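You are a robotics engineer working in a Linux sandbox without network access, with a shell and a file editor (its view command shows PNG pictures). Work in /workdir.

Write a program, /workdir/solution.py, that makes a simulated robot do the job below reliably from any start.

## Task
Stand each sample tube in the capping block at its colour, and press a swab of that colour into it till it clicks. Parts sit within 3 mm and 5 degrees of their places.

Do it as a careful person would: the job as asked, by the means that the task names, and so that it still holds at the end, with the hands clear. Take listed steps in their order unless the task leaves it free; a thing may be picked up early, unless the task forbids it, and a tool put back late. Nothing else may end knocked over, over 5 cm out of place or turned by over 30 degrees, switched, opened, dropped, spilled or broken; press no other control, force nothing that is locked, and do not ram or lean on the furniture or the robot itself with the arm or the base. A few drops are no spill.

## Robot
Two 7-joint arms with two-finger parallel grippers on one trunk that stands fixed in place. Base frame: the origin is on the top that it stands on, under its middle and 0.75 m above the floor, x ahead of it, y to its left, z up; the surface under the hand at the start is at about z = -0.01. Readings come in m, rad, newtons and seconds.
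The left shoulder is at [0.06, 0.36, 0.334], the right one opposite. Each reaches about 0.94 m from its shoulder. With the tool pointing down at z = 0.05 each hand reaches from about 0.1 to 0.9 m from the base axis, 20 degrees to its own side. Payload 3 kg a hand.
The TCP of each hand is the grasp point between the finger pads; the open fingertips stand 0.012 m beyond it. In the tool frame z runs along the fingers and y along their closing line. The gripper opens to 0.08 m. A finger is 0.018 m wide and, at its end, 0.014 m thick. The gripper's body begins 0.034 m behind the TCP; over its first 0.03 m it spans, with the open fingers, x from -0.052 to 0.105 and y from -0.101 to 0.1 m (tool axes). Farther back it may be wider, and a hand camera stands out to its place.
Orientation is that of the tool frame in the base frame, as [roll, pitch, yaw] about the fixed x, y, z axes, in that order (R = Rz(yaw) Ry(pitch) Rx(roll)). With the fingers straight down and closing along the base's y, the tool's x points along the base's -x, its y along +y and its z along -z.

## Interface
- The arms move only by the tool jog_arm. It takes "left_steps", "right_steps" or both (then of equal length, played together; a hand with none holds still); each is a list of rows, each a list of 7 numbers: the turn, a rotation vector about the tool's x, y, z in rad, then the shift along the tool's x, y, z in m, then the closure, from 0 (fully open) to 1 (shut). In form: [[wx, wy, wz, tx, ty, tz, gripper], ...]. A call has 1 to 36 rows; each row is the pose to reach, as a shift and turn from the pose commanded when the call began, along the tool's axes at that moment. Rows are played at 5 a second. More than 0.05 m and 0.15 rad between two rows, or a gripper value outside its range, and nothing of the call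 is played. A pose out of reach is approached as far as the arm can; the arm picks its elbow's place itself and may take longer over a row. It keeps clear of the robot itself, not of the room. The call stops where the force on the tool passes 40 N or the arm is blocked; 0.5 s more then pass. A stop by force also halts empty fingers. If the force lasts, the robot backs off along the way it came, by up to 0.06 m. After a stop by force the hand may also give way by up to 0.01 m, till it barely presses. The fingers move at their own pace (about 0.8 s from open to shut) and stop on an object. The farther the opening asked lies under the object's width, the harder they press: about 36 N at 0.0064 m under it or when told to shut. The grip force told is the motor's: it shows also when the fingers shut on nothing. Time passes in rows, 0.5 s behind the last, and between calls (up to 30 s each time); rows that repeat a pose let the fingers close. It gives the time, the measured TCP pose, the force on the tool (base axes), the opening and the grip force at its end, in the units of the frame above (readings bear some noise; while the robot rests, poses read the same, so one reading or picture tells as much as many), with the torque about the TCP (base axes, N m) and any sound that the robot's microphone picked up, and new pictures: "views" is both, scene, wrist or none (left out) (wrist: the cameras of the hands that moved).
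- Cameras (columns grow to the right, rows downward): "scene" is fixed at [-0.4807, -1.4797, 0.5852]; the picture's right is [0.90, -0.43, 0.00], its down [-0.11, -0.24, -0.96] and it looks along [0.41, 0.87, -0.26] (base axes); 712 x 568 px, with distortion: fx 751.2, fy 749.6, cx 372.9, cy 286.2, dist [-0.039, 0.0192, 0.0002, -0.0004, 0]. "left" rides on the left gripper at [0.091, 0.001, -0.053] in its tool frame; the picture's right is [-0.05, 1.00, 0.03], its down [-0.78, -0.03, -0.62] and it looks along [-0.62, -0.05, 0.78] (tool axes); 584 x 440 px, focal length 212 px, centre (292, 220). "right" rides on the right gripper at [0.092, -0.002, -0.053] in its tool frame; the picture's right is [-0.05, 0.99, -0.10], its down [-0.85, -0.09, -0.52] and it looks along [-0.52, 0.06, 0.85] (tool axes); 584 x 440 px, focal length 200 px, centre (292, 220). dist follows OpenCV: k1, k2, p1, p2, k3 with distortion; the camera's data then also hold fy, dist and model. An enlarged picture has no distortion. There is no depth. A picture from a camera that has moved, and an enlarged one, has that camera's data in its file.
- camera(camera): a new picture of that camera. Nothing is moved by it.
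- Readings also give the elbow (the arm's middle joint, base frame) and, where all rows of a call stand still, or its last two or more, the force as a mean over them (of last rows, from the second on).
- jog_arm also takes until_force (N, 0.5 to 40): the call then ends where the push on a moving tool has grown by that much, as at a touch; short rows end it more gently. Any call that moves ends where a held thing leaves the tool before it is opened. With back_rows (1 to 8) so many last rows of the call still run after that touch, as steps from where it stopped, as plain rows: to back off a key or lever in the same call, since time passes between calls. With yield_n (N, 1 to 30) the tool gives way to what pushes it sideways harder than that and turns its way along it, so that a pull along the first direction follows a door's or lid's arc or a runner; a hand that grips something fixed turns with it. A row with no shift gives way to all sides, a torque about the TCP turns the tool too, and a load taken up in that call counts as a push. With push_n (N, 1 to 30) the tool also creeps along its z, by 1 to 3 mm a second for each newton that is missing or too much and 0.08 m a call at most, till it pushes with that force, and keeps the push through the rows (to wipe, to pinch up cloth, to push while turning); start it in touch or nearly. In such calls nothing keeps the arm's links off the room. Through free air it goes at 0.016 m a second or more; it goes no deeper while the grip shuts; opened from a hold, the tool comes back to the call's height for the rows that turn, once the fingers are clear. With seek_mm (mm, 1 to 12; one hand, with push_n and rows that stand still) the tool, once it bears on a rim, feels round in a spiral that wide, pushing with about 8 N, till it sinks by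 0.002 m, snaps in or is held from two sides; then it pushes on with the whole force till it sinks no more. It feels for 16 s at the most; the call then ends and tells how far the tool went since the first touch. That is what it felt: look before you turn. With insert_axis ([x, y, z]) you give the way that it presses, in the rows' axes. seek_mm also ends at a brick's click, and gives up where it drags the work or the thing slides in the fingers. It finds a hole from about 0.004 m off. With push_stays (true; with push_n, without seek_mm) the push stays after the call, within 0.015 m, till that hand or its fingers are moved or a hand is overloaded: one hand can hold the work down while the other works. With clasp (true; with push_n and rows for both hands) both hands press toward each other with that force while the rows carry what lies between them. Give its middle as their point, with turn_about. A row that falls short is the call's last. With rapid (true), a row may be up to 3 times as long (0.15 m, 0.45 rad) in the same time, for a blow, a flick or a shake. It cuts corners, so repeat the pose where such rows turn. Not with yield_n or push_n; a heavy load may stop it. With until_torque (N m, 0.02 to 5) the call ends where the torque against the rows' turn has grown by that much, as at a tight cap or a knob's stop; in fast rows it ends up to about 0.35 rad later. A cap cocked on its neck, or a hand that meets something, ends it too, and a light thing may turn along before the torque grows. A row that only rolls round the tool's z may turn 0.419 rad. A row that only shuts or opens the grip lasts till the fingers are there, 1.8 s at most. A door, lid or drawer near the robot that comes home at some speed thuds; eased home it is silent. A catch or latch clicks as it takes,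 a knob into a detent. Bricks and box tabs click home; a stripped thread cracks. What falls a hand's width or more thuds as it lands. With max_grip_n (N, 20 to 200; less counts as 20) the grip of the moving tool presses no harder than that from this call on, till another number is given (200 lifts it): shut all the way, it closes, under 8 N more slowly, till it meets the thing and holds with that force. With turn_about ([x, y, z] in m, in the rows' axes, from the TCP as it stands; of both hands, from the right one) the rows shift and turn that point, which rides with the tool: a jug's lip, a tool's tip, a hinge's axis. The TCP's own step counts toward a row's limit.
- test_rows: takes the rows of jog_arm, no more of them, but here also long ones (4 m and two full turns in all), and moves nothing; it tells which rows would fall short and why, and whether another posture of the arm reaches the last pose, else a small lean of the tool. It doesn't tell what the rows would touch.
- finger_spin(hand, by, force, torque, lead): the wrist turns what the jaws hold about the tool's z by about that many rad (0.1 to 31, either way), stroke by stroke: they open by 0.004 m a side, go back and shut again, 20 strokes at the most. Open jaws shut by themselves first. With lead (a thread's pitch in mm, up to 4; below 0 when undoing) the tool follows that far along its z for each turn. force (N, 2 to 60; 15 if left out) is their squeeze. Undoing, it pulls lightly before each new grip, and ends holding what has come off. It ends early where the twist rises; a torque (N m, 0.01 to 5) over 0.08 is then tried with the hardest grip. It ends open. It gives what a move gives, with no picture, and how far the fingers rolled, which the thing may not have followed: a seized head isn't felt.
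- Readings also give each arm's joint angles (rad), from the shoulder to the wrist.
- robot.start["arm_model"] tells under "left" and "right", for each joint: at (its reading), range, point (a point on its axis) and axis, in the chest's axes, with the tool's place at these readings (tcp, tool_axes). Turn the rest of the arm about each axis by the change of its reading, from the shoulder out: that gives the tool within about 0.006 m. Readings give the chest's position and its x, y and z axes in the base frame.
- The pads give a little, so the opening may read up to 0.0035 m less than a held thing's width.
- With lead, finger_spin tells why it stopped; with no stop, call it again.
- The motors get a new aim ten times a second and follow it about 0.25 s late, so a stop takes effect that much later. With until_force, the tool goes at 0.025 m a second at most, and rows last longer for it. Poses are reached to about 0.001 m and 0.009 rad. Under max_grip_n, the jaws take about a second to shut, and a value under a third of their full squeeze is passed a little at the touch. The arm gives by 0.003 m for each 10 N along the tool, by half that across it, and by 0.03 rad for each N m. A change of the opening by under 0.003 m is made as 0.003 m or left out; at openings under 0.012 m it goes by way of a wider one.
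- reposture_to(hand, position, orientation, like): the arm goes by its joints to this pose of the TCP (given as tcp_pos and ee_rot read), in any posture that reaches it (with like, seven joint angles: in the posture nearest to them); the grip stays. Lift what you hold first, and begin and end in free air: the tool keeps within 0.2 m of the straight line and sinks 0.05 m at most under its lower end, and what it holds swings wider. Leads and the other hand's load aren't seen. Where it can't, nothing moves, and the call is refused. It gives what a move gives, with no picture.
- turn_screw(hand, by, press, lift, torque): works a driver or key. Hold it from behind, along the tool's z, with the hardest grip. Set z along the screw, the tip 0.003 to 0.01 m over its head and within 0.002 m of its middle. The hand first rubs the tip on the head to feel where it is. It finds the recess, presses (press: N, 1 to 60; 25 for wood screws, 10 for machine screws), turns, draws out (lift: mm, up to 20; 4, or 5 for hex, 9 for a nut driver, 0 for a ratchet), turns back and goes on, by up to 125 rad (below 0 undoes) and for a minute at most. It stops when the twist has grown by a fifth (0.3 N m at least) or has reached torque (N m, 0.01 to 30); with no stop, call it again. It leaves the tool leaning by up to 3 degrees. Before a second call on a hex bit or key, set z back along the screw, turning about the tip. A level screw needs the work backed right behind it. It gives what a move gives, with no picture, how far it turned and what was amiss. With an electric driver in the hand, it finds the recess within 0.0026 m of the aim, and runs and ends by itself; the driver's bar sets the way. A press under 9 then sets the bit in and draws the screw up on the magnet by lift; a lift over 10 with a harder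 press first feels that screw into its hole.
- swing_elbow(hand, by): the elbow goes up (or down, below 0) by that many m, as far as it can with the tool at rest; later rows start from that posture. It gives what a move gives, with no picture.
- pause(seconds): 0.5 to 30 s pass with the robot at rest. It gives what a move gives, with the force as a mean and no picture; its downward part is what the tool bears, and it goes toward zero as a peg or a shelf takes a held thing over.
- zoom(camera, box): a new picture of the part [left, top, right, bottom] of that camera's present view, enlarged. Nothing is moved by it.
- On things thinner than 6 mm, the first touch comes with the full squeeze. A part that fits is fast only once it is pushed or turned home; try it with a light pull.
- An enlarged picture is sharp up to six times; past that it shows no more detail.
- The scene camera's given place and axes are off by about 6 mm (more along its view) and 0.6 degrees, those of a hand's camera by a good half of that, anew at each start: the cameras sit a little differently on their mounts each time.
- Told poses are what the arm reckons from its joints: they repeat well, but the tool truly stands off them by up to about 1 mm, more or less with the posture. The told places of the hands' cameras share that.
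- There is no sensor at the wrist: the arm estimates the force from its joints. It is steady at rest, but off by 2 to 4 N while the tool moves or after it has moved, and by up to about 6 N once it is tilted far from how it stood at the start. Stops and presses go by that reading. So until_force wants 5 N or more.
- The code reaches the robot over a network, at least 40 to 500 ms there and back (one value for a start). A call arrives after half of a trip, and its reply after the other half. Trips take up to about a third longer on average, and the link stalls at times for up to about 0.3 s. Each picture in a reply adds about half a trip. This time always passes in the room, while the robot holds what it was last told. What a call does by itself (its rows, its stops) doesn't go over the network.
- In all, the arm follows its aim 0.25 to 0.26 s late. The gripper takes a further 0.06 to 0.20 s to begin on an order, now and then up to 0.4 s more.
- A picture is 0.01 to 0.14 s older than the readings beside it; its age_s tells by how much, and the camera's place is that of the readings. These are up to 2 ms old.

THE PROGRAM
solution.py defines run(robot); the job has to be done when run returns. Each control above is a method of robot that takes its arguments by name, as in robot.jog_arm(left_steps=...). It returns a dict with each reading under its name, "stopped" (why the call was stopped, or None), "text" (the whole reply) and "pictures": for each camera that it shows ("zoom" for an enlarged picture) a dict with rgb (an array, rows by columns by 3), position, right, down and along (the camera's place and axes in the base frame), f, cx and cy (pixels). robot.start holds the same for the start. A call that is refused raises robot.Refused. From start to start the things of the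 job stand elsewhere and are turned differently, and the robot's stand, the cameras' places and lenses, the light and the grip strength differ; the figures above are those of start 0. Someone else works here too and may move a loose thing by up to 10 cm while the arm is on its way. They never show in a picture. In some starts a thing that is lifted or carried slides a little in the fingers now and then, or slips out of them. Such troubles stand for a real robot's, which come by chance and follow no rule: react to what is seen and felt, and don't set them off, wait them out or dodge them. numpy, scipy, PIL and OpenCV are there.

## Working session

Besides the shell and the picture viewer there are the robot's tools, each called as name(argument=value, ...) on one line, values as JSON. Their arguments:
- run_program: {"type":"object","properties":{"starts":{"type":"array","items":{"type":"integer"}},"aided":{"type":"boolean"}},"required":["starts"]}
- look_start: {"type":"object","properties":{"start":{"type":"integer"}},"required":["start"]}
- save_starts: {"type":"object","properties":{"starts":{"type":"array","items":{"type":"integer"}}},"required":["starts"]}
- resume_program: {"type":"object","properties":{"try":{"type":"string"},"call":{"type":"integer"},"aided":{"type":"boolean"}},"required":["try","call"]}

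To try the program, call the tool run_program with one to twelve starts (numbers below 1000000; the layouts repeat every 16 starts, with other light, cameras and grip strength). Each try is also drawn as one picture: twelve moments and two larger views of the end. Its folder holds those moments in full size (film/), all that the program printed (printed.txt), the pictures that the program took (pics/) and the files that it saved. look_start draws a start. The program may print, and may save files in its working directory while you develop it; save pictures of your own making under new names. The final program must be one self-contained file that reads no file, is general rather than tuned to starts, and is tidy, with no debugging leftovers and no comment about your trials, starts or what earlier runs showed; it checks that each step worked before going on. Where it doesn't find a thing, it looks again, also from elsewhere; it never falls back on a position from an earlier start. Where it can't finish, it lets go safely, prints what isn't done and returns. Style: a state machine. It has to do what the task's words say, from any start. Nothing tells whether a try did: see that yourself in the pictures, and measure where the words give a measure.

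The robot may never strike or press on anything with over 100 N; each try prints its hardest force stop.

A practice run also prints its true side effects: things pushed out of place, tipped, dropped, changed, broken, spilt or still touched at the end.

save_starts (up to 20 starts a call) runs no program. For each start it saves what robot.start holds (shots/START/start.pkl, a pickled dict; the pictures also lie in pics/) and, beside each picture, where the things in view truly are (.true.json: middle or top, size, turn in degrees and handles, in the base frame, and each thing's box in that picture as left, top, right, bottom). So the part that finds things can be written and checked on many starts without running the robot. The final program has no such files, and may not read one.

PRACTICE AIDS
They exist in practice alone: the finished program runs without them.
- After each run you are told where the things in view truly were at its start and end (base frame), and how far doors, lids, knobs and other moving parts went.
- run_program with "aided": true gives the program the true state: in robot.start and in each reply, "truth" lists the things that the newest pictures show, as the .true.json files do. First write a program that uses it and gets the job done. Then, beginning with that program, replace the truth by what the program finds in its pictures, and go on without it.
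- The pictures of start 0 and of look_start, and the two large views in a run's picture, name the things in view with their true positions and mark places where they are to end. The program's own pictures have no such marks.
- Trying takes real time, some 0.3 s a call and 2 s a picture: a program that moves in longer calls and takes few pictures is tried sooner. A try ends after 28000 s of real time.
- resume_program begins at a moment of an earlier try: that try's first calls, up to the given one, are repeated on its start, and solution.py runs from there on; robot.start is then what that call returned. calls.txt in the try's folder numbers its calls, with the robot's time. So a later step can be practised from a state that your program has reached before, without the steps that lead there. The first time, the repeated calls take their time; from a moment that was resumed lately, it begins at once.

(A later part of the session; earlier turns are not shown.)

```bash
cd /workdir && cat src/30_arm.py src/40_planner.py
```

```text
# ----------------------------------------------------------------------------------------
# Arms
# ----------------------------------------------------------------------------------------

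CARRY_HEIGHT = 0.265 # of the TCP: a held part passes over all other parts
ROOM_HEIGHT = 0.34   # of the TCP: the hand passes over all that stands on the table
WORK_OPENING = 0.030
FLANGE_LENGTH = 0.207  # from the TCP back to the last joint but one


class Setback(Exception):
    """A step did not work out."""


class Arm:
    """One arm with its gripper, its camera and its latest readings."""

    FULL_OPENING = 0.08
    MAX_ROWS = 36
    PARK_RADIUS = 0.30
    PARK_HEIGHT = 0.75
    PARK_JOINTS = (-0.47, 0.0, 1.39, 0.0, 2.22, 0.0)  # from the second joint on

    def __init__(self, robot, name):
        self.robot = robot
        self.name = name
        self.side = 1 if name == "left" else -1
        self.readings = robot.start
        chest = np.array(robot.start["chest position"])
        model = robot.start["arm_model"][name]
        self.shoulder = chest + model["point"][0]
        self.swivel_sign = np.sign(model["axis"][0][2])
        self.opening = self.width
        self.clicked = False
        self.first_bearing = bearing(self.pose.position - self.shoulder)
        self.camera = Camera(robot, name, lambda: self.pose)

    def reading(self, what):
        return np.array(self.readings[f"{self.name}_{what}"])

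    @property
    def pose(self):
        return Pose(self.reading("tcp_pos"), Rotation.from_euler("xyz", self.reading("ee_rot")).as_matrix())

    @property
    def width(self):
        return float(self.reading("grip_width"))

    @property
    def facing(self):
        """The bearing that the first joint is turned to."""
        return self.swivel_sign * self.reading("joint angles")[0]

    @property
    def elbow_drift(self):
        """How far the elbow stands beside the upright plane through the shoulder and the wrist."""
        wrist = self.pose.position - FLANGE_LENGTH * self.pose.axes[:, 2]
        return abs((self.reading("elbow") - self.shoulder) @ level(bearing(wrist - self.shoulder) + np.pi / 2))

    @property
    def holding(self):
        return self.opening == 0 and abs(self.width - 2 * PART_RADIUS) < 0.005

    def polar(self, pose):
        """A pose as radius and bearing from the shoulder, height, twist and lean of the hand."""
        outward = bearing(pose.position - self.shoulder)
        easiest = -self.side * np.pi / 4
        twist = easiest + wrap(pose.heading - outward - easiest)
        return np.array([flat_distance(pose.position, self.shoulder), outward, pose.position[2], twist, pose.lean])

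    def from_polar(self, radius, outward, z, twist=0.0, lean=0.0):
        return Pose.downward(at_height(self.shoulder + radius * level(outward), z), outward + twist, lean)

    def sweep(self, start, goal):
        """Poses on a way round the arm's own base, with a soft start and a soft end."""
        first, last = self.polar(start), self.polar(goal)
        span = last - first
        length = np.linalg.norm([span[0], span[1] * max(first[0], last[0]), span[2]])
        turn = np.hypot(span[1] + span[3], span[4])
        count = int(np.ceil(max(length / 0.028, turn / 0.085, 1)))
        fractions = (1 - np.cos(np.pi * np.arange(1, count) / count)) / 2
        return [self.from_polar(*(first + fraction * span)) for fraction in fractions] + [goal]

    def route(self, start, goal, height):
        """Poses straight up to at least this height, across, and straight down."""
        corners = [start, start.at_height(max(start.position[2], height)),
                   goal.at_height(max(goal.position[2], height)), goal]
        legs = [self.sweep(a, b) for a, b in itertools.pairwise(corners)
                if np.linalg.norm(self.row(a, b)) > 1e-3]
        return [pose for leg in legs for pose in leg] or [goal]

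    @staticmethod
    def row(start, goal):
        turn = Rotation.from_matrix(start.axes.T @ goal.axes).as_rotvec()
        return np.r_[turn, (goal.position - start.position) @ start.axes]

    def steps(self, poses):
        closure = float(np.clip(1 - self.opening / self.FULL_OPENING, 0, 1))
        start, turn, rows = self.pose, np.zeros(3), []
        for pose in poses:
            row = self.row(start, pose)
            # Past half a turn, the rotation vector has to go on the same way round.
            turn = min(row[:3], row[:3] - 2 * np.pi * unit(row[:3]), key=lambda way: np.linalg.norm(way - turn))
            rows.append([*map(float, turn), *map(float, row[3:]), closure])
        return {f"{self.name}_steps": rows}

    def reachable_share(self, poses):
        """The share of these poses, from the first on, that the arm could pass from where it is."""
        picks = np.unique(np.linspace(len(poses) - 1, 0, self.MAX_ROWS).round().astype(int))
        try:
            reply = self.robot.test_rows(**self.steps([poses[pick] for pick in picks]))
        except self.robot.Refused:
            return 0.0
        shortfall = re.search(r"fall short\D*(\d+)", reply["text"])
        if shortfall: log("test", self.name, len(picks), reply["text"][:260])  #DEV
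        return picks[int(shortfall[1]) - 1] / len(poses) if shortfall else 1.0

    def jog(self, poses, **options):
        self.readings = self.robot.jog_arm(**self.steps(poses), **options)
        self.clicked |= bool(re.search("snap|click", str(self.readings.get("heard"))))
        return self.readings

    def follow(self, poses):
        """Passes these poses through free air."""
        stopped = self.jog(poses)["stopped"]
        miss = self.row(self.pose, poses[-1])
        if stopped or np.linalg.norm(miss[3:]) > 0.006 or np.linalg.norm(miss[:3]) > 0.03:
            raise Setback(stopped or f"the {self.name} hand fell short")

    def travel(self, poses):
        """Follows a long way in stretches, between which the elbow is kept from drifting aside."""
        while poses:
            twist, start = self.polar(self.pose)[3], self.pose
            within = itertools.takewhile(
                lambda pose: abs(self.polar(pose)[3] - twist) < 1.3 and np.linalg.norm(self.row(start, pose)[:3]) < 2.6,
                poses[1:self.MAX_ROWS])
            stretch = [poses[0], *within]
            poses = poses[len(stretch):]
            self.follow(stretch)
            if self.elbow_drift > 0.055:
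                self.readings = self.robot.swing_elbow(hand=self.name, by=0.1)
                log("  drift", round(self.elbow_drift, 3))  #DEV

    def settle(self, goal):
        """Closes in on a goal that is near."""
        for _ in range(3):
            miss = goal.position - self.pose.position
            tipped = angle_between(goal.axes[:, 2], self.pose.axes[:, 2])
            if np.linalg.norm(miss * [1, 1, 0.4]) < 0.0008 and tipped < 0.01:
                return
            self.follow(self.sweep(self.pose, goal))

    def shift(self, shift):
        self.follow(self.sweep(self.pose, self.pose.shifted(shift)))

    def feel(self, shift, force, step):
        """Moves in short steps until the push has grown by this force; tells whether it has."""
        count = int(np.clip(np.ceil(np.linalg.norm(shift) / step), 1, self.MAX_ROWS))
        start = self.pose
        reply = self.jog([start.shifted(shift * (row + 1) / count) for row in range(count)], until_force=force)
        return reply["stopped"] is not None

    def press(self, force):
        """Presses straight down bit by bit, up to this force or just past a click, and eases off."""
        start, unloaded = self.pose.position, self.reading("force")[2]
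        commanded = start
        for _ in range(15):
            home = self.clicked
            step = (start - self.pose.position) * [0.4, 0.4, 0.0] - 0.0015 * UP
            commanded = commanded + step
            stopped = self.jog([self.pose.shifted(step)])["stopped"]
            if stopped:
                return
            if home or self.reading("force")[2] - unloaded > force:
                break
        self.jog([self.pose.shifted(self.pose.position - commanded)])

    def seek(self, force):
        """Feels round in a spiral for the way down, and pushes on with this force."""
        self.jog([self.pose] * 2, push_n=force, seek_mm=3, insert_axis=(-UP @ self.pose.axes).tolist())

    def grip(self, opening):
        self.opening = opening
        self.jog([self.pose] * 2)

    def let_go(self, table):
        """Lowers what it still holds until that touches, opens, and rises clear of the parts."""
        if self.holding:
            self.feel((table + 0.015 - self.pose.position[2]) * UP, 6.0, 0.005)
        if self.opening == 0:
            self.grip(WORK_OPENING)
        if self.pose.position[2] < 0.17:
            self.shift((0.18 - self.pose.position[2]) * UP)

    def park(self, facing):
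        """Stands tall over its own base, out of the other arm's way."""
        radius, outward, z, twist, lean = self.polar(self.pose)
        if z > self.PARK_HEIGHT - 0.01 and abs(self.facing - facing) < 0.15:
            return
        goal = self.from_polar(self.PARK_RADIUS, facing, self.PARK_HEIGHT)
        inward = np.clip(radius, 0.32, 0.5)
        forward = outward + np.clip(self.first_bearing - outward, -0.4, 0.4)
        for over in (self.from_polar(inward, forward, max(z, ROOM_HEIGHT), twist, lean / 2),
                     self.from_polar(inward, outward, max(z, ROOM_HEIGHT), twist, lean)):
            for height in (CARRY_HEIGHT, min(z + 0.04, CARRY_HEIGHT), z):
                poses = self.route(self.pose, over, height) + self.sweep(over, goal)
                if self.reachable_share(poses) == 1:
                    self.travel(poses)
                    self.straighten(goal, facing)
                    return
        raise Setback(f"the {self.name} arm finds no way up")

    def straighten(self, pose, facing):
        """Brings the parked arm's elbow back into the upright plane through its hand."""
        if abs(self.facing - facing) < 0.1:
            return
        self.readings = self.robot.reposture_to(
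            hand=self.name, position=pose.position.tolist(),
            orientation=Rotation.from_matrix(pose.axes).as_euler("xyz").tolist(),
            like=[float(self.swivel_sign * facing), *self.PARK_JOINTS])


# ----------------------------------------------------------------------------------------
# Choosing poses that are in reach and clear of everything
# ----------------------------------------------------------------------------------------

FINGERTIP = 0.012  # beyond the TCP
FINGER_WIDTH = 0.018
HEADINGS = np.radians(np.arange(0, 360, 10))
LEANS = np.radians([0, -8, 8, -16, 16, -24, 24, -30, 30])
FALLEN_LEANS = np.radians(np.arange(-46, 20, 8))
PLACING_LEANS = np.radians([-34, 62])  # from and to
HOPELESS = 60.0  # a cost beyond which a pose is not tried


def hand_spheres():
    """Balls (x, y, z, radius in the tool frame) that cover the fingers, and the rest of the hand."""
    half = WORK_OPENING / 2
    fingers = [(x, sign * (half + y), z, 0.008) for sign in (1, -1) for x in (-0.003, 0.003)
               for y, z in ((0.007, 0.005), (0.007, -0.005), (0.013, -0.016), (0.018, -0.026))]
    palm = [(x, y, -0.043, 0.009) for x in (-0.011, 0.011) for y in np.linspace(-0.09, 0.09, 13)]
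    body = [(0.0, y, z, 0.024) for y in np.linspace(-0.08, 0.08, 7) for z in (-0.06, -0.09, -0.125)]
    fittings = [(-0.042, y, z, 0.012) for y in (-0.008, 0.008) for z in (-0.055, -0.075)]
    camera = [(0.09, 0.0, -0.064, 0.021), (0.06, 0.0, -0.078, 0.01)]
    flange = [(0.0, 0.0, z, 0.048) for z in (-0.135, -0.175, -0.215, -0.245)]
    return np.array(fingers), np.array(palm + body + fittings + camera + flange)


FINGER_SPHERES, HAND_SPHERES = hand_spheres()


def capsule_distance(points, start, end, radius):
    along = end - start
    nearest = start + np.clip((points - start) @ along / (along @ along), 0, 1)[..., None] * along
    return np.linalg.norm(points - nearest, axis=-1) - radius


def cylinder_distance(points, top, axis, length, radius):
    height = (points - top) @ axis
    beside = np.linalg.norm(points - top - height[..., None] * axis, axis=-1) - radius
    return np.hypot(np.maximum(beside, 0), np.maximum(abs(height + length / 2) - length / 2, 0))


def shortage(value, wanted, scale):
    return (np.maximum(wanted - value, 0) / scale) ** 2


class Room:
    """How high things stand on the table, carved out of the views: no ray to bare table is blocked."""

    STEP = 0.01
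    CEILING = 0.45
    LOW, HIGH = np.array([-0.2, -0.9]), np.array([1.0, 0.9])

    def __init__(self, views, block):
        self.block = block
        self.grid = level_grid(self.LOW, self.HIGH, self.STEP, block.table)
        masks = [bare_table(view, block) for view in views]
        self.heights = np.zeros(self.grid.shape[:2])
        filled = np.ones(self.heights.shape, bool)
        for height in np.arange(0, self.CEILING, self.STEP):
            for view, mask in zip(views, masks):
                filled &= sample(mask, view.project(self.grid + height * UP)) < 0.9
            self.heights += self.STEP * filled
        self.heights = ndimage.grey_opening(self.heights, size=3)
        self.distances = None

    def trim(self, posts):
        """Cuts the heights down round things of known height: (place, radius, height)."""
        for place, radius, height in posts:
            near = flat_distance(self.grid, place) < radius
            self.heights[near] = np.minimum(self.heights[near], height)
        # The table's near edge is no obstacle, and the robot there is known without looking.
        self.heights[(self.grid - self.block.centre) @ self.block.across < -0.2] = 0
        free = np.arange(0, self.CEILING + 0.1, self.STEP) > self.heights[..., None] + 1e-6
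        self.distances = self.STEP * (ndimage.distance_transform_edt(free) - ndimage.distance_transform_edt(~free))

    def free_spots(self, radius):
        """Points of the table behind the block, with nothing within this radius."""
        clear = self.STEP * ndimage.distance_transform_edt(self.heights == 0) > radius
        behind = (self.grid - self.block.centre) @ self.block.across > 0
        return self.grid[::4, ::4][(clear & behind & in_work_area(self.grid))[::4, ::4]]

    def distance(self, points):
        cells = (points - self.grid[0, 0]) / self.STEP
        above = np.maximum(cells[..., 2] - self.distances.shape[2], 0) * self.STEP
        return ndimage.map_coordinates(self.distances, np.moveaxis(cells, -1, 0), order=1, mode="nearest") + above


class Transfer(NamedTuple):
    """A way to bring a part to its seat: the poses in which the hand takes and leaves it."""

    cost: float
    arm: Arm
    part: Part
    seat: Part
    slot: int | None
    depth: float
    pick: Pose
    place: Pose


class Planner:
    """Rates poses by reach and by clearance from the robot, the room and the parts."""

    MAST = [(np.array([0.0, 0.0, 0.0]), np.array([0.0, 0.0, 0.03]), 0.055),
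            (np.array([0.025, 0.0, 0.105]), np.array([-0.08, 0.0, 0.105]), 0.028),
            (np.array([-0.018, 0.0, 0.12]), np.array([-0.15, 0.0, 0.9]), 0.02)]
    WRIST_OFFSET = 0.088

    def __init__(self, arms):
        self.arms = arms
        self.room = None
        self.parts = []

    def other(self, arm):
        return self.arms[arm is self.arms[0]]

    def idle_facing(self, arm, places):
        """Where the other arm is to face: its shoulder is narrowest toward the front."""
        idle = self.other(arm)
        nearest = min(places, key=lambda place: flat_distance(place, idle.shoulder))
        if flat_distance(nearest, idle.shoulder) > 0.27:
            return idle.first_bearing
        return np.clip(bearing(nearest - idle.shoulder), -1.15, 1.15)

    def robot_capsules(self, arm, facing):
        capsules = list(self.MAST)
        for each in self.arms:
            capsules += [(at_height(each.shoulder, 0.0), at_height(each.shoulder, 0.05), 0.085),
                         (at_height(each.shoulder, 0.1), each.shoulder, 0.06)]
        shoulder, aside = self.other(arm).shoulder, 0.07 * level(facing + np.pi / 2)
        return capsules + [(arm.shoulder - 0.07 * UP, arm.shoulder, 0.08),
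                           (shoulder - aside, shoulder + aside, 0.062),
                           (shoulder - aside, shoulder - 0.14 * UP, 0.06),
                           (shoulder + aside, shoulder + 0.14 * UP - 0.06 * level(facing), 0.06)]

    def cost(self, arm, poses, facing, spared=()):
        """A cost for each pose: near 0 for an easy one. The spared parts may be touched."""
        positions = np.array([pose.position for pose in poses])
        axes = np.array([pose.axes for pose in poses])
        pointing = axes[:, :, 2]
        flange = positions - FLANGE_LENGTH * pointing
        left = unit(np.cross(flange - arm.shoulder, pointing))
        wrist = flange - self.WRIST_OFFSET * np.cross(pointing, left)
        stretch = np.linalg.norm(wrist - arm.shoulder, axis=1)
        twist = np.arctan2(np.sum(left * axes[:, :, 0], axis=1) * -1, np.sum(left * axes[:, :, 1], axis=1))
        twist_left = np.radians(164) - abs(wrap(twist + arm.side * np.pi / 4))
        total = (shortage(stretch, 0.25, 0.03) + shortage(0.72 - stretch, 0.04, 0.012)
                 + shortage(twist_left, 0.6, 0.2))

        def placed(spheres):
            return positions[:, None] + np.einsum("nij,mj->nmi", axes, spheres[:, :3]), spheres[:, 3]

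        hand, hand_radii = placed(HAND_SPHERES)
        forearm = np.stack([wrist - 0.02 * left, wrist + 0.07 * left], axis=1)
        bulk, bulk_radii = np.concatenate([hand, forearm], axis=1), np.r_[hand_radii, 0.052, 0.052]
        fingers, finger_radii = placed(FINGER_SPHERES)
        whole, radii = np.concatenate([bulk, fingers], axis=1), np.r_[bulk_radii, finger_radii]

        gaps = [capsule_distance(whole, *capsule) - radii for capsule in self.robot_capsules(arm, facing)]
        total += shortage(np.min(gaps, axis=(0, 2)), 0.035, 0.012)
        gaps = [cylinder_distance(whole, part.top, part.axis, part.kind.length, PART_RADIUS) - radii
                for part in self.parts if part not in spared]
        if gaps:
            gap = np.min(gaps, axis=(0, 2))
            total += shortage(gap, 0.012, 0.004) + HOPELESS * (gap < 0.0005)
        if self.room:
            total += shortage(np.min(self.room.distance(bulk) - bulk_radii, axis=1), 0.025, 0.01)
            total += HOPELESS * (np.min(bulk[..., 2] - bulk_radii, axis=1) < self.room.block.table + 0.005)
        return total

    def column_cost(self, arm, poses, facing, spared):
        """The cost of going down to each pose from the carrying height."""
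        levels = [poses, [pose.at_height(0.18) for pose in poses], [pose.at_height(CARRY_HEIGHT) for pose in poses]]
        return np.max([self.cost(arm, each, facing, spared) for each in levels], axis=0)

    def places(self, arm, held, part, seat, facing):
        """Poses that put the part, held like this (tool frame), on its seat, and their costs."""
        headings = [bearing(seat.axis), bearing(-seat.axis)] if seat.fallen else HEADINGS
        poses = [placing_pose(held, seat, heading) for heading in headings]
        leans = np.array([pose.lean for pose in poses])
        spared = [part] + [other for other in self.parts if flat_distance(other.top, seat.top) < PART_RADIUS]
        return poses, (self.column_cost(arm, poses, facing, spared) + self.hiding_cost(poses, seat)
                       + HOPELESS * (leans != np.clip(leans, *PLACING_LEANS)))

    def transfers(self, part, seat, slot):
        """The more promising ways to bring this part to this seat."""
        leans = FALLEN_LEANS if part.fallen else LEANS
        groups = [[bearing(part.axis)], [bearing(-part.axis)]] if part.fallen else [HEADINGS]
        found = []
        for arm, depth, lean, headings in itertools.product(self.arms, part.kind.grip_depths, leans, groups):
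            facing = self.idle_facing(arm, [part.top, seat.top])
            picks = [gripping_pose(part, depth, heading, lean) for heading in headings]
            pick_costs = self.column_cost(arm, picks, facing, [part]) + self.hiding_cost(picks, part)
            if pick_costs.min() > HOPELESS:
                continue
            places, place_costs = self.places(arm, picks[0].to_tool(part), part, seat, facing)
            before, after = (np.array([arm.polar(pose)[3] for pose in poses]) for poses in (picks, places))
            costs = (pick_costs[:, None] + place_costs + 0.1 * abs(before[:, None] - after) + 0.02 * abs(before[:, None])
                     + (lean / 0.3) ** 2 * (not part.fallen) + 1.5 * (depth != part.kind.grip_depths[0]))
            for _ in range(3):
                i, j = np.unravel_index(costs.argmin(), costs.shape)
                found.append(Transfer(costs[i, j], arm, part, seat, slot, depth, picks[i], places[j]))
                costs += 1.0 * (abs(before - before[i]) < 0.45)[:, None] + 1.0 * (abs(after - after[j]) < 0.45)
                costs[i, j] = HOPELESS
        return [transfer for transfer in found if transfer.cost < HOPELESS]

    def resting_places(self, part):
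        """Ways for the part to lie on the free table so that it is easy to stand it up."""
        lying = [replace(part, top=spot + PART_RADIUS * UP + part.kind.length / 2 * level(heading), axis=level(heading))
                 for spot in self.room.free_spots(0.08) for heading in HEADINGS[::4]]
        picks = [gripping_pose(each, part.kind.grip_depths[0], bearing(each.axis), FALLEN_LEANS[0]) for each in lying]
        far = np.array([flat_distance(each.top, part.top) for each in lying])
        return [lying[index] for arm in self.arms if lying
                for index in np.argsort(self.column_cost(arm, picks, self.other(arm).first_bearing, [part]) + 3 * far)[:3]]

    def hiding_cost(self, poses, part):
        """A cost for each pose in which another part stands between the camera and this one."""
        offsets = np.array([part.top - other.top for other in self.parts])
        ahead = np.array([level(pose.heading) for pose in poses]) @ offsets.T
        aside = np.array([pose.axes[:, 1] for pose in poses]) @ offsets.T
        return 1.0 * np.any((ahead > 0.02) & (ahead < 0.075) & (abs(aside) < 0.014), axis=1)

    def route(self, arm, start, goal, height):
        """A way from start to goal, with a detour where the direct one is tight."""
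        facing = self.other(arm).facing
        if start.position[2] > ROOM_HEIGHT + 0.1:
            radius, outward, z, twist, lean = arm.polar(goal)
            entry = arm.from_polar(np.clip(radius, 0.3, 0.62), outward, max(z, ROOM_HEIGHT), twist, lean)
            return self.detour(arm, start, entry, 0.0, facing) + arm.route(entry, goal, height)
        return self.detour(arm, start, goal, height, facing)

    def detour(self, arm, start, goal, height, facing):
        routes = [arm.route(start, goal, height)]
        middle = (arm.polar(start.at_height(max(start.position[2], height)))
                  + arm.polar(goal.at_height(max(goal.position[2], height)))) / 2
        for radius, outward in ((0.07, 0.0), (-0.07, 0.0), (0.0, 0.2 * arm.side), (0.05, 0.35 * arm.side)):
            via = arm.from_polar(*(middle + [radius, outward, 0, 0, 0]))
            routes.append(arm.route(start, via, height) + arm.route(via, goal, height))
        return min(routes, key=lambda poses: np.sum(self.cost(arm, poses, facing) + 0.5))


def gripping_pose(part, depth, heading, lean):
    """The pose that grips the part about this deep, with the fingertips clear of what it rests on."""
    point = part.at(depth)
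    floor = part.top[2] - (CAP_LENGTH if part.kind is SWAB else part.kind.length)
    if part.fallen:
        floor = point[2] - PART_RADIUS
        heading += wrap(2 * (bearing(part.axis) - heading)) / 2
    lowest = floor + 0.002 + FINGERTIP * np.cos(lean) + FINGER_WIDTH / 2 * abs(np.sin(lean))
    return Pose.downward(at_height(point, max(point[2], lowest)), heading, lean)


def pressing_pose(point, heading, lean):
    """The pose in which the lowest edge of the shut fingertips is at this point."""
    pose = Pose.downward(point, heading, lean)
    return pose.shifted(-pose.axes @ (np.sign(lean) * FINGER_WIDTH / 2, 0.0, FINGERTIP))


def placing_pose(held, seat, heading):
    """The pose with this heading that puts the held part (tool frame) on its seat."""
    lean = np.arctan2(-held.axis[0], -held.axis[2]) - np.arctan2(seat.axis @ level(heading), seat.axis[2])
    pose = Pose.downward(seat.top, heading, lean)
    return pose.shifted(-pose.axes @ held.top)
```

```bash
cd /workdir && cat src/50_job.py; cat dev/devlog.py dev/resume.py dev/stats.py dev/t_held.py dev/ed.py dev/tail.sh
```

```text
# ----------------------------------------------------------------------------------------
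# The job
# ----------------------------------------------------------------------------------------

class State(enum.Enum):
    FIND_BLOCK = enum.auto()
    CALIBRATE = enum.auto()
    SURVEY = enum.auto()
    CHOOSE = enum.auto()
    APPROACH = enum.auto()
    GRASP = enum.auto()
    CARRY = enum.auto()
    STAND_TUBE = enum.auto()
    THREAD_SWAB = enum.auto()
    PRESS_SWAB = enum.auto()
    PRESS_CAP = enum.auto()
    SET_DOWN = enum.auto()
    RELEASE = enum.auto()
    CHECK = enum.auto()
    INSPECT = enum.auto()
    RECOVER = enum.auto()
    FINISH = enum.auto()
    DONE = enum.auto()


class Job:
    """The state machine: each state is the method of its name, and gives the next state."""

    # The leaflet's steps: three tubes, three more, three swabs, three more.
    STEPS = [(kind, slots) for kind in (TUBE, SWAB) for slots in ((0, 1, 2), (3, 4, 5))]
    MAX_SETBACKS = 16
    TOUCH_FORCE = 7.0
    INSERT_FORCE = 14.0
    PRESS_FORCE = 31.0
    TOLERANCE = 0.003

    def __init__(self, robot):
        self.robot = robot
        self.arms = [Arm(robot, "left"), Arm(robot, "right")]
        self.scene = Camera(robot, "scene")
        self.planner = Planner(self.arms)
        self.block = None
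        self.calibrated = False
        self.loose = []     # parts that are still to be moved
        self.seated = {}    # parts seen in their places, by kind and slot
        self.racked = {TUBE: [], SWAB: []}  # where the tops of parts have been seen in their holders
        self.transfer = None
        self.way = None     # poses from where the hand is to over the chosen part
        self.held = None    # the part in the fingers, in the tool frame
        self.retries = 0    # with the part in the fingers
        self.setbacks = 0
        self.surveyed = False  # since the last part was moved

    def run(self):
        state = State.FIND_BLOCK
        state = restore(self, state)  #DEV
        while state is not State.DONE:
            log("STATE", state.name, round(time.process_time(), 1)); self.robot._state = state.name; snapshot(self, state)  #DEV
            try:
                state = getattr(self, state.name.lower())()
            except (Setback, self.robot.Refused) as trouble:
                print(f"{state.name}: {trouble}")
                log("SETBACK", state.name, trouble)  #DEV
                self.setbacks += 1
                state = State.FINISH if state is State.RECOVER and self.exhausted else State.RECOVER

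    @property
    def arm(self):
        return self.transfer.arm

    @property
    def exhausted(self):
        return self.setbacks > self.MAX_SETBACKS

    def seat(self, kind, slot):
        return Part(kind, self.block.colours[slot], at_height(self.block.hole(slot), self.block.table + kind.seated_top))

    def undone(self):
        return [(kind, slot) for kind, slots in self.STEPS for slot in slots if (kind, slot) not in self.seated]

    def visit(self, arm, poses, height, penalties=0.0):
        """Takes the empty hand to the best of these poses that it can reach; tells whether it could."""
        facing = self.planner.other(arm).facing
        costs = self.planner.cost(arm, poses, facing) + penalties
        costs += self.planner.cost(arm, [pose.at_height(max(pose.position[2], height)) for pose in poses], facing)
        for index in np.argsort(costs)[:4]:
            way = self.planner.route(arm, arm.pose, poses[index], height)
            if costs[index] < HOPELESS / 4 and arm.reachable_share(way) == 1:
                arm.travel(way)
                return True
        return False

    # -- finding things --------------------------------------------------------------

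    def find_block(self):
        """Looks down from both hands and from the scene camera, more widely if need be."""
        for reach, swing in ((0.36, 0.0), (0.6, 0.3), (0.45, 0.6)):
            corners = [(x, y, 0.0) for x in (0.1, 0.1 + reach) for y in (-reach, reach)]
            views = []
            for arm in self.arms:
                outward = np.clip(arm.first_bearing - arm.side * swing, -1.0, 1.0)
                way = arm.route(arm.pose, arm.from_polar(0.34, outward, 0.5, lean=-0.45), ROOM_HEIGHT)
                if arm.reachable_share(way) == 1:
                    arm.travel(way)
                views.append(arm.camera.look_at(corners, 0.0))
                arm.opening = WORK_OPENING
                arm.park(arm.first_bearing)
            views.append(self.scene.look_at(corners, 0.0))
            blocks = [block for block in (find_block(view, BLOCK_HEIGHT) for view in views) if block]
            log("blocks", [b.centre for b in blocks])  #DEV
            for block in blocks:
                agreeing = sum(flat_distance(block.centre, other.centre) < 0.05 for other in blocks)
                if agreeing > len(blocks) / 2:
                    self.block = block
                    return State.CALIBRATE
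        return State.FINISH

    def calibrate(self):
        """Each hand views the block from several sides, which tells how its camera really sits."""
        found = []
        for arm in self.arms:
            views = []
            for twist, lean, z in ((0.9, 0.2, 0.2), (0.0, -0.4, 0.27), (-1.5, 0.35, 0.19), (-2.7, 0.0, 0.18)):
                poses, penalties = [], []
                for along, across, turn in itertools.product(np.linspace(-0.15, 0.15, 7), (0, 0.04, 0.08), (-0.3, 0, 0.3)):
                    spot = at_height(self.block.centre + along * self.block.along + across * self.block.across, z)
                    heading = bearing(spot - arm.shoulder) + arm.side * twist + turn
                    ahead = (self.block.centre - spot) @ level(heading)
                    poses.append(Pose.downward(spot, heading, lean))
                    penalties.append((np.hypot(along, across) / 0.1) ** 2 + abs(turn) + shortage(ahead, 0.0, 0.05))
                if self.visit(arm, poses, 0.18, np.array(penalties)):
                    views.append(arm.camera.look_at([self.block.patch(0), self.block.patch(HOLE_COUNT - 1)], 0.035))
            arm.park(arm.first_bearing)
            guesses = [find_block(view, self.block.centre[2]) for view in views]
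            guess = next((block for block in guesses if block), self.block)
            block, shares = calibrate_on_block(arm.camera, views, guess) if views else (None, [])
            log("calib", arm.name, block, np.round(shares, 2), arm.camera.shift); EXTRA[arm.name] = (arm.camera.turn, arm.camera.shift, tuple(block))  #DEV
            if sum(share > 0.4 for share in shares) < 3:
                raise Setback(f"the {arm.name} camera did not see the block well enough")
            self.block = block
            found.append(block)
        self.block = Block(np.mean([block.centre for block in found], axis=0),
                           np.mean([block.yaw for block in found]), self.block.colours)
        self.calibrated = True
        return State.SURVEY

    def survey(self):
        """Finds the loose parts and maps the room; while parts are missing, from more places."""
        block, wide, close = self.block, [], []
        for stations in ([(0.3, 0.06), (0.04, 0.12)], [(0.2, 0.15), (0.12, -0.06), (0.42, 0.12)]):
            for arm in self.arms:
                self.planner.other(arm).park(self.planner.other(arm).first_bearing)
                for along, across in stations:
                    spot = block.centre - arm.side * along * block.along + across * block.across
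                    poses = [Pose.downward(at_height(spot + (x, y, 0), ROOM_HEIGHT + 0.02), bearing(spot - arm.shoulder), -0.45)
                             for x, y in itertools.product(np.linspace(-0.15, 0.15, 7), repeat=2)]
                    penalties = np.array([(flat_distance(pose.position, spot) / 0.1) ** 2 for pose in poses])
                    if self.visit(arm, poses, ROOM_HEIGHT, penalties):
                        wide.append(arm.camera.take())
                        close += [arm.camera.take(*box) for box in colour_clusters(wide[-1], block.table)]
            if self.take_stock(close):
                break
        self.planner.room = Room(wide, block)
        self.planner.room.trim(
            [(top, radius, height) for kind, tops in self.racked.items() for top in tops
             for radius, height in ((0.07, SWAB.holder_height), (0.05, kind.holder_height))]
            + [(block.hole(slot), 0.04, BLOCK_HEIGHT) for slot in range(HOLE_COUNT)]
            + [(arm.shoulder, 0.17, 0.02) for arm in self.arms] + [(np.zeros(3), 0.08, 0.02)])
        self.surveyed = True
        EXTRA.setdefault("rooms", []).append(self.planner.room.heights)  #DEV
        for p in self.loose: log("loose", p, p.top, p.axis, err(self.robot, p))  #DEV
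        return State.CHOOSE

    def take_stock(self, views):
        """Works out from the views where each part is; tells whether all are accounted for."""
        for slot in range(HOLE_COUNT):
            for kind in (SWAB, TUBE):
                if (kind, slot) in self.seated and confirm(views, self.seated[kind, slot])[1] > 0.3:
                    break
                self.seated.pop((kind, slot), None)
        self.loose = []
        for kind in (TUBE, SWAB):
            tops = []
            for part in find_upright(views, kind, self.block.table + kind.racked_top):
                slot = self.block.slot_at(part.top)
                if slot is None:
                    tops.append(part.top)
                    self.loose.append(part)
                elif kind is TUBE and part.colour == self.block.colours[slot]:
                    self.seated.setdefault((TUBE, slot), part)
            if not all(any(flat_distance(top, old) < 0.006 for old in self.racked[kind]) for top in tops):
                self.racked[kind] = tops
        missing = Counter((kind, self.block.colours[slot]) for kind, slot in self.undone())
        missing -= Counter((part.kind, part.colour) for part in self.loose)
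        for kind, colour in missing.elements():
            stray = find_stray(views, kind, colour, self.block, self.loose + list(self.seated.values()))
            if stray is None:
                return False
            self.loose.append(stray)
        return True

    # -- choosing --------------------------------------------------------------------

    def choose(self):
        """Picks the next part, its slot, the arm and the poses, and tries the whole way without moving."""
        self.planner.parts = self.loose + list(self.seated.values())
        last_arm = self.transfer and self.arm
        for kind, slots in self.STEPS:
            options = [option for slot in slots for option in self.options(kind, slot)]
            options.sort(key=lambda option: option.cost + 0.5 * (option.arm is not last_arm))
            for option in options[:40]:
                log("option", option.arm.name, option.part, option.slot, round(option.cost, 2), option.arm.polar(option.pick), option.arm.polar(option.place))  #DEV
                if self.rehearse(option):
                    self.transfer = option
                    self.setbacks += option.slot is None
                    return State.APPROACH
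        if not self.undone():
            return State.INSPECT
        return State.FINISH if self.surveyed else State.SURVEY

    def options(self, kind, slot):
        """Transfers that fill this slot, or that bring a fallen part nearer to filling it."""
        if (kind, slot) in self.seated or (kind is SWAB and (TUBE, slot) not in self.seated):
            return
        seat = self.seat(kind, slot)
        for part in self.loose:
            if part.kind is not kind or part.colour != seat.colour or self.taken(seat.top, part):
                continue
            goals = [(seat, slot, 0.0)]
            if part.fallen and not self.exhausted:
                goals += [(rest, None, 12.0 if rest.fallen else 6.0) for rest in self.rests(part)]
            for goal, goal_slot, detour in goals:
                for transfer in self.planner.transfers(part, goal, goal_slot):
                    yield transfer._replace(cost=transfer.cost + detour + slot)

    def taken(self, place, part):
        return any(flat_distance(other.top, place) < 0.015 for other in self.loose if other is not part)

    def rests(self, part):
        """Where a part can be left for the time being: in its holder, or else on the table."""
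        vacant = [replace(part, top=top, axis=UP) for top in self.racked[part.kind] if not self.taken(top, part)]
        return vacant + self.planner.resting_places(part)

    def rehearse(self, transfer):
        arm = transfer.arm
        self.planner.other(arm).park(self.planner.idle_facing(arm, [transfer.part.top, transfer.seat.top]))
        hover = transfer.pick.shifted((transfer.depth + 0.025) * UP)
        self.way = self.planner.route(arm, arm.pose, hover, 0.2)
        return arm.reachable_share(self.way + [transfer.pick] * 3 + self.onward(transfer, transfer.pick)) == 1

    def onward(self, transfer, start):
        """The way to the transfer's place, and as far past it as the arm gives under the push."""
        return self.planner.route(transfer.arm, start, transfer.place.shifted(-0.011 * UP), CARRY_HEIGHT)

    # -- taking a part ---------------------------------------------------------------

    def look_again(self, part):
        view = self.arm.camera.look_at([part.top, part.at(part.kind.painted[1])], 0.022)
        return relocate(view, part)

    def approach(self):
        """Goes over the part and looks where exactly it is now."""
        part = self.transfer.part
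        self.arm.travel(self.way)
        seen = self.look_again(part)
        if seen is None:
            raise Setback(f"the {part} is not where it was")
        log("approach", seen, seen.top - part.top, err(self.robot, seen))  #DEV
        part.top, part.axis = seen.top, seen.axis
        return State.GRASP

    def grasp(self):
        arm, part, pick = self.arm, self.transfer.part, self.transfer.pick
        pick = gripping_pose(part, self.transfer.depth, pick.heading, pick.lean)
        arm.settle(pick.at_height(arm.pose.position[2]))
        arm.feel(pick.position - arm.pose.position, self.TOUCH_FORCE, 0.005)
        if arm.pose.position[2] > pick.position[2] + self.TOLERANCE:
            raise Setback(f"the fingers met something beside the {part}")
        arm.settle(pick.at_height(arm.pose.position[2]))
        arm.grip(0.0)
        if not arm.holding:
            raise Setback(f"the fingers missed the {part}")
        # The pads centre the part between them.
        held = arm.pose.to_tool(part)
        self.held = replace(held, top=held.top * [1, 0, 1], axis=unit(held.axis * [1, 0, 1]))
        self.retries, self.surveyed, arm.clicked = 0, False, False
        return State.CARRY

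    def carry(self):
        arm = self.arm
        if arm.pose.position[2] < 0.2:
            arm.follow([arm.pose.shifted(rise * UP) for rise in np.linspace(0.004, 0.028, 7)])
< truncated lines 293-376 >
...top)
        self.lower()
        seen = relocate(self.look_at_held([tube.at(LABEL_SPAN[1])]), tube)
        if seen is None:
            raise Setback(f"the {tube} is not to be seen in the block")
        log("tube", seen.top - tube.top, seen.axis, err(self.robot, seen))  #DEV
        self.line_up(seen.top)
        return State.PRESS_SWAB

    def press_swab(self):
        """Presses the swab in, no harder than the grip bears without sliding."""
        arm = self.arm
        for attempt in range(3):
            if attempt == 2:
                arm.seek(self.INSERT_FORCE)
            arm.feel(-(self.rise + 0.002) * UP, 10.0, 0.0015)
            if not arm.clicked and (self.rise > SWAB.engagement - 0.003 or not arm.holding):
                self.look_at_held()
            log("plug", round(self.rise * 1e3, 1), arm.clicked)  #DEV
            if arm.clicked or self.rise < SWAB.engagement - 0.003:
                arm.press(min(0.7 * arm.reading("finger_force"), self.PRESS_FORCE))
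                log("pressed", round(self.rise * 1e3, 1), arm.clicked)  #DEV
                return State.RELEASE
        raise Setback(f"the plug of the {self.held} did not enter the tube")

    def release(self):
        arm, seat = self.arm, self.transfer.seat
        if flat_distance(arm.pose.to_base(self.held).top, seat.top) > 0.002:
            self.line_up(seat.top)
        arm.grip(WORK_OPENING)
        self.held = None
        arm.shift((seat.top[2] + 0.03 - arm.pose.position[2]) * UP)
        unclicked = seat.kind is SWAB and self.transfer.slot is not None and not arm.clicked
        return State.PRESS_CAP if unclicked else State.CHECK

    def press_cap(self):
        """Presses a stiff swab home with the tips of the shut fingers."""
        arm, seat, before = self.arm, self.transfer.seat, self.arm.pose
        poses = [pressing_pose(seat.top + 0.018 * UP, heading, lean) for heading in HEADINGS for lean in LEANS]
        penalties = np.array([(pose.lean / 0.3) ** 2 + 0.1 * abs(wrap(pose.heading - before.heading)) for pose in poses])
        if not self.visit(arm, poses, before.position[2], penalties):
            raise Setback(f"the cap of the {seat} is out of reach")
        over = arm.pose
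        arm.grip(0.0)
        arm.feel(-0.02 * UP, self.TOUCH_FORCE, 0.0015)
        arm.press(self.PRESS_FORCE)
        log("cap", round((arm.pose.position[2] - over.position[2] + 0.018) * 1e3, 1), arm.clicked)  #DEV
        arm.settle(over)
        arm.grip(WORK_OPENING)
        if not arm.clicked:
            raise Setback(f"the {seat} did not click")
        return State.CHECK

    def check(self):
        """Looks whether the part stays in its place by itself."""
        seat, slot = self.transfer.seat, self.transfer.slot
        seen = self.look_again(seat)
        if seen: log("check", seen.top - seat.top, seen.axis, err(self.robot, seen))  #DEV
        if slot is not None and self.arm.clicked:
            self.seated[seat.kind, slot] = seat
        if seen is None or flat_distance(seen.top, seat.top) > 1.5 * self.TOLERANCE:
            raise Setback(f"the {seat} is not in its place")
        self.loose.remove(self.transfer.part)
        if slot is None:
            self.loose.append(seen)
        else:
            self.seated[seat.kind, slot] = seen
        return State.CHOOSE

    # -- ending ----------------------------------------------------------------------

    def inspect(self):
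        """Takes a last look at the whole row of caps."""
        if self.surveyed:
            return State.FINISH
        arm, block = self.arm, self.block
        poses = [Pose.downward(at_height(block.hole(slot), CARRY_HEIGHT), heading)
                 for slot in (2, 3) for heading in HEADINGS]
        penalties = np.array([abs(level(pose.heading) @ block.along) for pose in poses])
        caps = [self.seat(SWAB, slot) for slot in range(HOLE_COUNT)]
        if self.visit(arm, poses, CARRY_HEIGHT, penalties) and all(self.look_again(cap) for cap in caps):
            return State.FINISH
        return State.SURVEY

    def recover(self):
        """Tries anew with what the hand holds, or else puts that away, or else looks round again."""
        if not self.calibrated:
            return State.FINISH if self.setbacks > 2 else State.FIND_BLOCK
        if self.held and self.arm.holding and not self.arm.clicked and self.retries < 5:
            self.retries += 1
            goals = [(rest, None) for rest in self.rests(self.transfer.part)]
            if self.retries < 3 and not self.exhausted:
                goals.insert(0, (self.transfer.seat, self.transfer.slot))
            if any(self.redirect(*goal) for goal in goals):
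                return State.CARRY
        self.held = None
        for arm in self.arms:
            arm.let_go(self.block.table)
        return State.FINISH if self.exhausted else State.SURVEY

    def redirect(self, seat, slot):
        """Seeks another pose that puts the held part on this seat; tells whether there is one."""
        arm = self.arm
        poses, costs = self.planner.places(arm, self.held, self.transfer.part, seat, self.planner.other(arm).facing)
        costs += [0.5 * abs(abs(wrap(pose.heading - arm.pose.heading)) - 0.6) for pose in poses]
        for index in np.argsort(costs)[:8]:
            transfer = self.transfer._replace(seat=seat, slot=slot, place=poses[index])
            if costs[index] < HOPELESS / 2 and arm.reachable_share(self.onward(transfer, arm.pose)) == 1:
                self.transfer = transfer
                return True
        return False

    def finish(self):
        for arm in self.arms:
            try:
                arm.park(arm.first_bearing)
            except (Setback, self.robot.Refused) as trouble:
                print(f"The {arm.name} arm is not parked: {trouble}")
        if not self.calibrated:
            print("Not done: the capping block was not found, and nothing was moved.")
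        elif self.undone():
            print("Not done:", ", ".join(f"{self.seat(kind, slot)} in hole {slot + 1}" for kind, slot in self.undone()))
        else:
            print("Done: all tubes stand at their colours, and all swabs have clicked.")
        return State.DONE


def run(robot):
    robot = Spy(robot)  #DEV
    try: return Job(robot).run()  #DEV
    finally: robot.save()  #DEV
    Job(robot).run()
np.set_printoptions(precision=4, suppress=True, linewidth=200, legacy="1.25")  #DEV
import pickle, time  #DEV
def log(*a): print(*a, file=LOGF, flush=True)  #DEV
LOGF = open("log.txt", "w")  #DEV
class Spy:  #DEV
    def __init__(s, robot): s._r = robot; s.start = robot.start; s.Refused = robot.Refused; s.n = 0; s.pics = []; s.truth = robot.start.get("truth"); s.last = robot.start  #DEV
    def __getattr__(s, name):  #DEV
        def call(**kw):  #DEV
            r = getattr(s._r, name)(**kw); s.n += 1  #DEV
            if name == "zoom": s.truth = r.get("truth"); s.pics.append(dict(n=s.n, cam=kw["camera"], pic=r["pictures"]["zoom"], truth=s.truth, state=getattr(s, "_state", None), last={k: v for k, v in s.last.items() if k.startswith(kw["camera"])})); log("  #", s.n, "zoom", kw)  #DEV
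            elif name != "test_rows":  #DEV
                s.last = r; h = kw.get("hand") or ("left" if "left_steps" in kw else "right")  #DEV
                log("  #", s.n, name, h, r["clock"], r[h + "_tcp_pos"], "q", r[h + "_joint angles"], "F", r[h + "_force"], "w", r[h + "_grip_width"], r[h + "_finger_force"], {k: v for k, v in kw.items() if "steps" not in k}, [(k, v) for k, v in r.items() if k not in s.start and "allow" not in k and "mean" not in k and "head" not in k])  #DEV
            return r  #DEV
        if name.startswith("_"): raise AttributeError(name)  #DEV
        return call  #DEV
    def save(s):  #DEV
        for e in s.pics: e["pic"] = dict(e["pic"], rgb=cv2.imencode(".png", e["pic"]["rgb"])[1])  #DEV
        pickle.dump(dict(start=s.start, pics=s.pics, extra=EXTRA), open("log.pkl", "wb"))  #DEV
EXTRA = {}  #DEV
def err(robot, p):  #DEV
    T = [t for t in (robot.truth or []) if t["name"].endswith(p.kind.name) and t["name"].startswith(COLOURS[p.colour])]  #DEV
    if not T: return ""  #DEV
    c = p.at(p.kind.length / 2); t = min(T, key=lambda t: np.linalg.norm(c - t["centre"]))  #DEV
    return f"ERR {np.round((c - t['centre']) * 1e3, 1)} tilt {np.degrees(p.tilt):.1f}/{t['tilt']}"  #DEV
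def plain(p): return p and (p.kind.name, p.colour, p.top.tolist(), p.axis.tolist())  #DEV
def snapshot(job, state):  #DEV
    t = job.transfer  #DEV
    EXTRA.setdefault("snaps", []).append(dict(n=job.robot.n, state=state.name, block=job.block and (job.block.centre.tolist(), float(job.block.yaw), job.block.colours), loose=[plain(p) for p in job.loose], racked={k.name: [t.tolist() for t in v] for k, v in job.racked.items()}, nroom=len(EXTRA.get("rooms", [])), seated=[(k.name, s, plain(p)) for (k, s), p in job.seated.items()], held=plain(job.held), arms={a.name: (a.camera.turn.tolist(), a.camera.shift.tolist(), float(a.first_bearing), a.opening) for a in job.arms}, transfer=t and (t.arm.name, plain(t.part), plain(t.seat), t.slot, t.depth, [x.tolist() for x in t.pick], [x.tolist() for x in t.place])))  #DEV
RESUME = None  #DEV
DROPS = {}  #DEV
def restore(job, state):  #DEV
    if not RESUME: return state  #DEV
    import base64, zlib  #DEV
    d = pickle.loads(zlib.decompress(base64.b64decode(RESUME))); K = dict(tube=TUBE, swab=SWAB)  #DEV
    un = lambda p: p and Part(K[p[0]], p[1], np.array(p[2]), np.array(p[3]))  #DEV
    job.block = Block(np.array(d["block"][0]), *d["block"][1:]); job.calibrated = True; job.loose = [un(p) for p in d["loose"]]; job.seated = {(K[k], s): un(p) for k, s, p in d["seated"]}; job.held = un(d["held"])  #DEV
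    job.racked = {K[k]: [np.array(t) for t in v] for k, v in d["racked"].items()}; job.planner.parts = job.loose + list(job.seated.values())  #DEV
    for a in job.arms: t, s, a.first_bearing, a.opening = d["arms"][a.name]; a.camera.turn, a.camera.shift = np.array(t), np.array(s); EXTRA[a.name] = (a.camera.turn, a.camera.shift, tuple(job.block))  #DEV
    if d["room"] is not None: job.planner.room = Room([], job.block); job.planner.room.heights = np.array(d["room"]); job.planner.room.trim([]); EXTRA["rooms"] = [job.planner.room.heights]  #DEV
    t = d["transfer"]  #DEV
    if t: job.transfer = Transfer(0, job.arms[t[0] == "right"], next((p for p in job.loose if plain(p) == t[1]), un(t[1])), un(t[2]), t[3], t[4], Pose(*map(np.array, t[5])), Pose(*map(np.array, t[6])))  #DEV
    return State[d["state"]]  #DEV
def maybe_drop(job, above):  #DEV
    job.carries = getattr(job, "carries", 0) + 1  #DEV
    if job.carries in DROPS:  #DEV
        way = job.planner.route(job.arm, job.arm.pose, above, CARRY_HEIGHT); job.arm.travel(way[:int(len(way) * DROPS[job.carries])]); job.arm.grip(WORK_OPENING); raise Setback("test drop")  #DEV
"""resume.py RUN CALL [STATE]: builds solution.py that goes on from the snapshot at that call"""
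import sys,pickle,base64,zlib,subprocess
subprocess.run(['/workdir/build.sh','dev'])
L=pickle.load(open(f'/workdir/runs/{sys.argv[1]}/log.pkl','rb')); ex=L['extra']
d=dict([s for s in ex['snaps'] if s['n']<=int(sys.argv[2])][-1]); d['room']=ex['rooms'][d['nroom']-1].tolist() if d['nroom'] else None
if len(sys.argv)>3: d['state']=sys.argv[3]
print('call',d['n'],d['state'])
s=open('/workdir/solution.py').read().replace('RESUME = None','RESUME = '+repr(base64.b64encode(zlib.compress(pickle.dumps(d)))))
open('/workdir/solution.py','w').write(s)
import sys,re,glob,numpy as np
np.set_printoptions(precision=1,suppress=True,linewidth=200)
def vec(s): return np.array(s.split(),float)
for d in sorted(glob.glob(f'/workdir/runs/{sys.argv[1]}*')):
    T=open(d+'/log.txt').read(); print('==',d.split('/')[-1],'surveys',T.count('STATE SURVEY'),'options',T.count('\noption'),'maxcost',max([float(x) for x in re.findall(r'^option \w+ \w+ \w+ \w+ ([\d.]+).*\n(?:  [#d].*\n)*STATE APPROACH',T,re.M)] or [0]),end=' ')
    for tag in ('loose','approach','held','tube','check'):
        e=[vec(m[1]) for m in re.finditer(rf'^{tag} .*ERR \[(.*?)\]',T,re.M)]
        if e: print(tag,abs(np.array(e)).max(0),end=' ')
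    for tag in ('held share','upright','stick'): print('min',tag,sorted(float(m[1]) for m in re.finditer(rf'^ *{tag} ([-\d.]+)',T,re.M))[:2],end=' ')
    print()
    print('  ',' '.join(m[1][:2]+m[2]+(m[3] or '  ')[1].replace(' ','') for m in re.finditer(r'^(push|plug|pressed|cap) ([-\d.]+)( \w+)?',T,re.M)))
    for m in re.finditer(r'^held \[(.*?)\] \[(.*?)\] change \[(.*?)\] ([\d.]+)(.*)|^SETBACK.*|^.*leant on.*?N',T,re.M):
        n=re.findall(r'# (\d+)',T[:m.end()])[-1:]
        if not m[1]: print('  ',n,m[0][-150:])
        elif np.linalg.norm(vec(m[3]))>2.5 or float(m[4])>1.5: print('  ',n,'slide',vec(m[3]),m[4],m[5])
import sys,re,glob,time; sys.path.insert(0,'/workdir/dev')
from replay import *
from dataclasses import replace
msgs=[]; S.log=lambda *a: msgs.append(' '.join(map(str,a[1:])))
bad=[];lab=[]
for name in sys.argv[1:]:
  for d in sorted(glob.glob(f'/workdir/runs/{name}*')):
    r=Run(d.split('/')[-1]); out=[]
    for i,e in enumerate(r.pics):
        if e['state']!='THREAD_SWAB': continue
        P=r.pose(i); v=r.view(i)
        t=min([t for t in e['truth'] if 'capped' in t['name']],key=lambda t:np.linalg.norm(np.array(t['centre'])+[0,0,.05]-P.position))
        if t['tilt']>1: continue
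        true=P.to_tool(S.Part(S.SWAB,S.COLOURS.index(t['name'].split()[0]),np.array(t['centre'])+[0,0,.055]))
        true=replace(true,top=true.top*[1,0,1],axis=S.unit(true.axis*[1,0,1])); msgs.clear()
        h=S.locate_held(v,P,true); s='NONE'
        if h:
            s=f"dz {(h.top-true.top)[2]*1e3:.1f}"
            if P.position[2]>0.2 and v.shows(v.project(P.to_base(true).foot)):
                g=S.regripped(true,(0,0,0,0,0.15)); g=S.locate_held(v,P,g); g=g and S.aim_of_swab(v,P,g); s+=f" tip {(g.foot-true.foot)[0]*1e3:.1f}" if g else ' NOTIP'
        if 'NO' in s or abs((h.top-true.top)[2])>0.002: bad.append(bgr(v)); lab.append(f'{d[-12:]} {i} {s}')
        out.append(f"{s} ({'; '.join(msgs)})")
    print(d.split('/')[-1],' | '.join(out))
if bad: sheet(bad[:9],3,'r',lab)
print(len(bad),'bad')
def sub(f,a,b):
    f='/workdir/src/'+f if '/' not in f else f
    s=open(f).read(); assert s.count(a)==1,(f,a,s.count(a)); open(f,'w').write(s.replace(a,b))
def between(f,a,b,new):
    """replace from the start of a up to (not including) b"""
    f='/workdir/src/'+f if '/' not in f else f
    s=open(f).read(); assert s.count(a)==1,(f,a,s.count(a)); i=s.index(a); j=s.index(b,i+1) if b else len(s); open(f,'w').write(s[:i]+new+s[j:])
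#!/bin/bash
# tail.sh RUN N : compact tail of the log
tail -$2 /workdir/runs/$1/log.txt | sed -E 's/ q \[[^]]*\]//; s/the force on the tool changed by as much as was asked[^)]*/UF/; s/the commanded pose[^)]*//; s/jog_arm //; s/stopped in //' | grep -v zoom | cut -c1-${3:-260}
```

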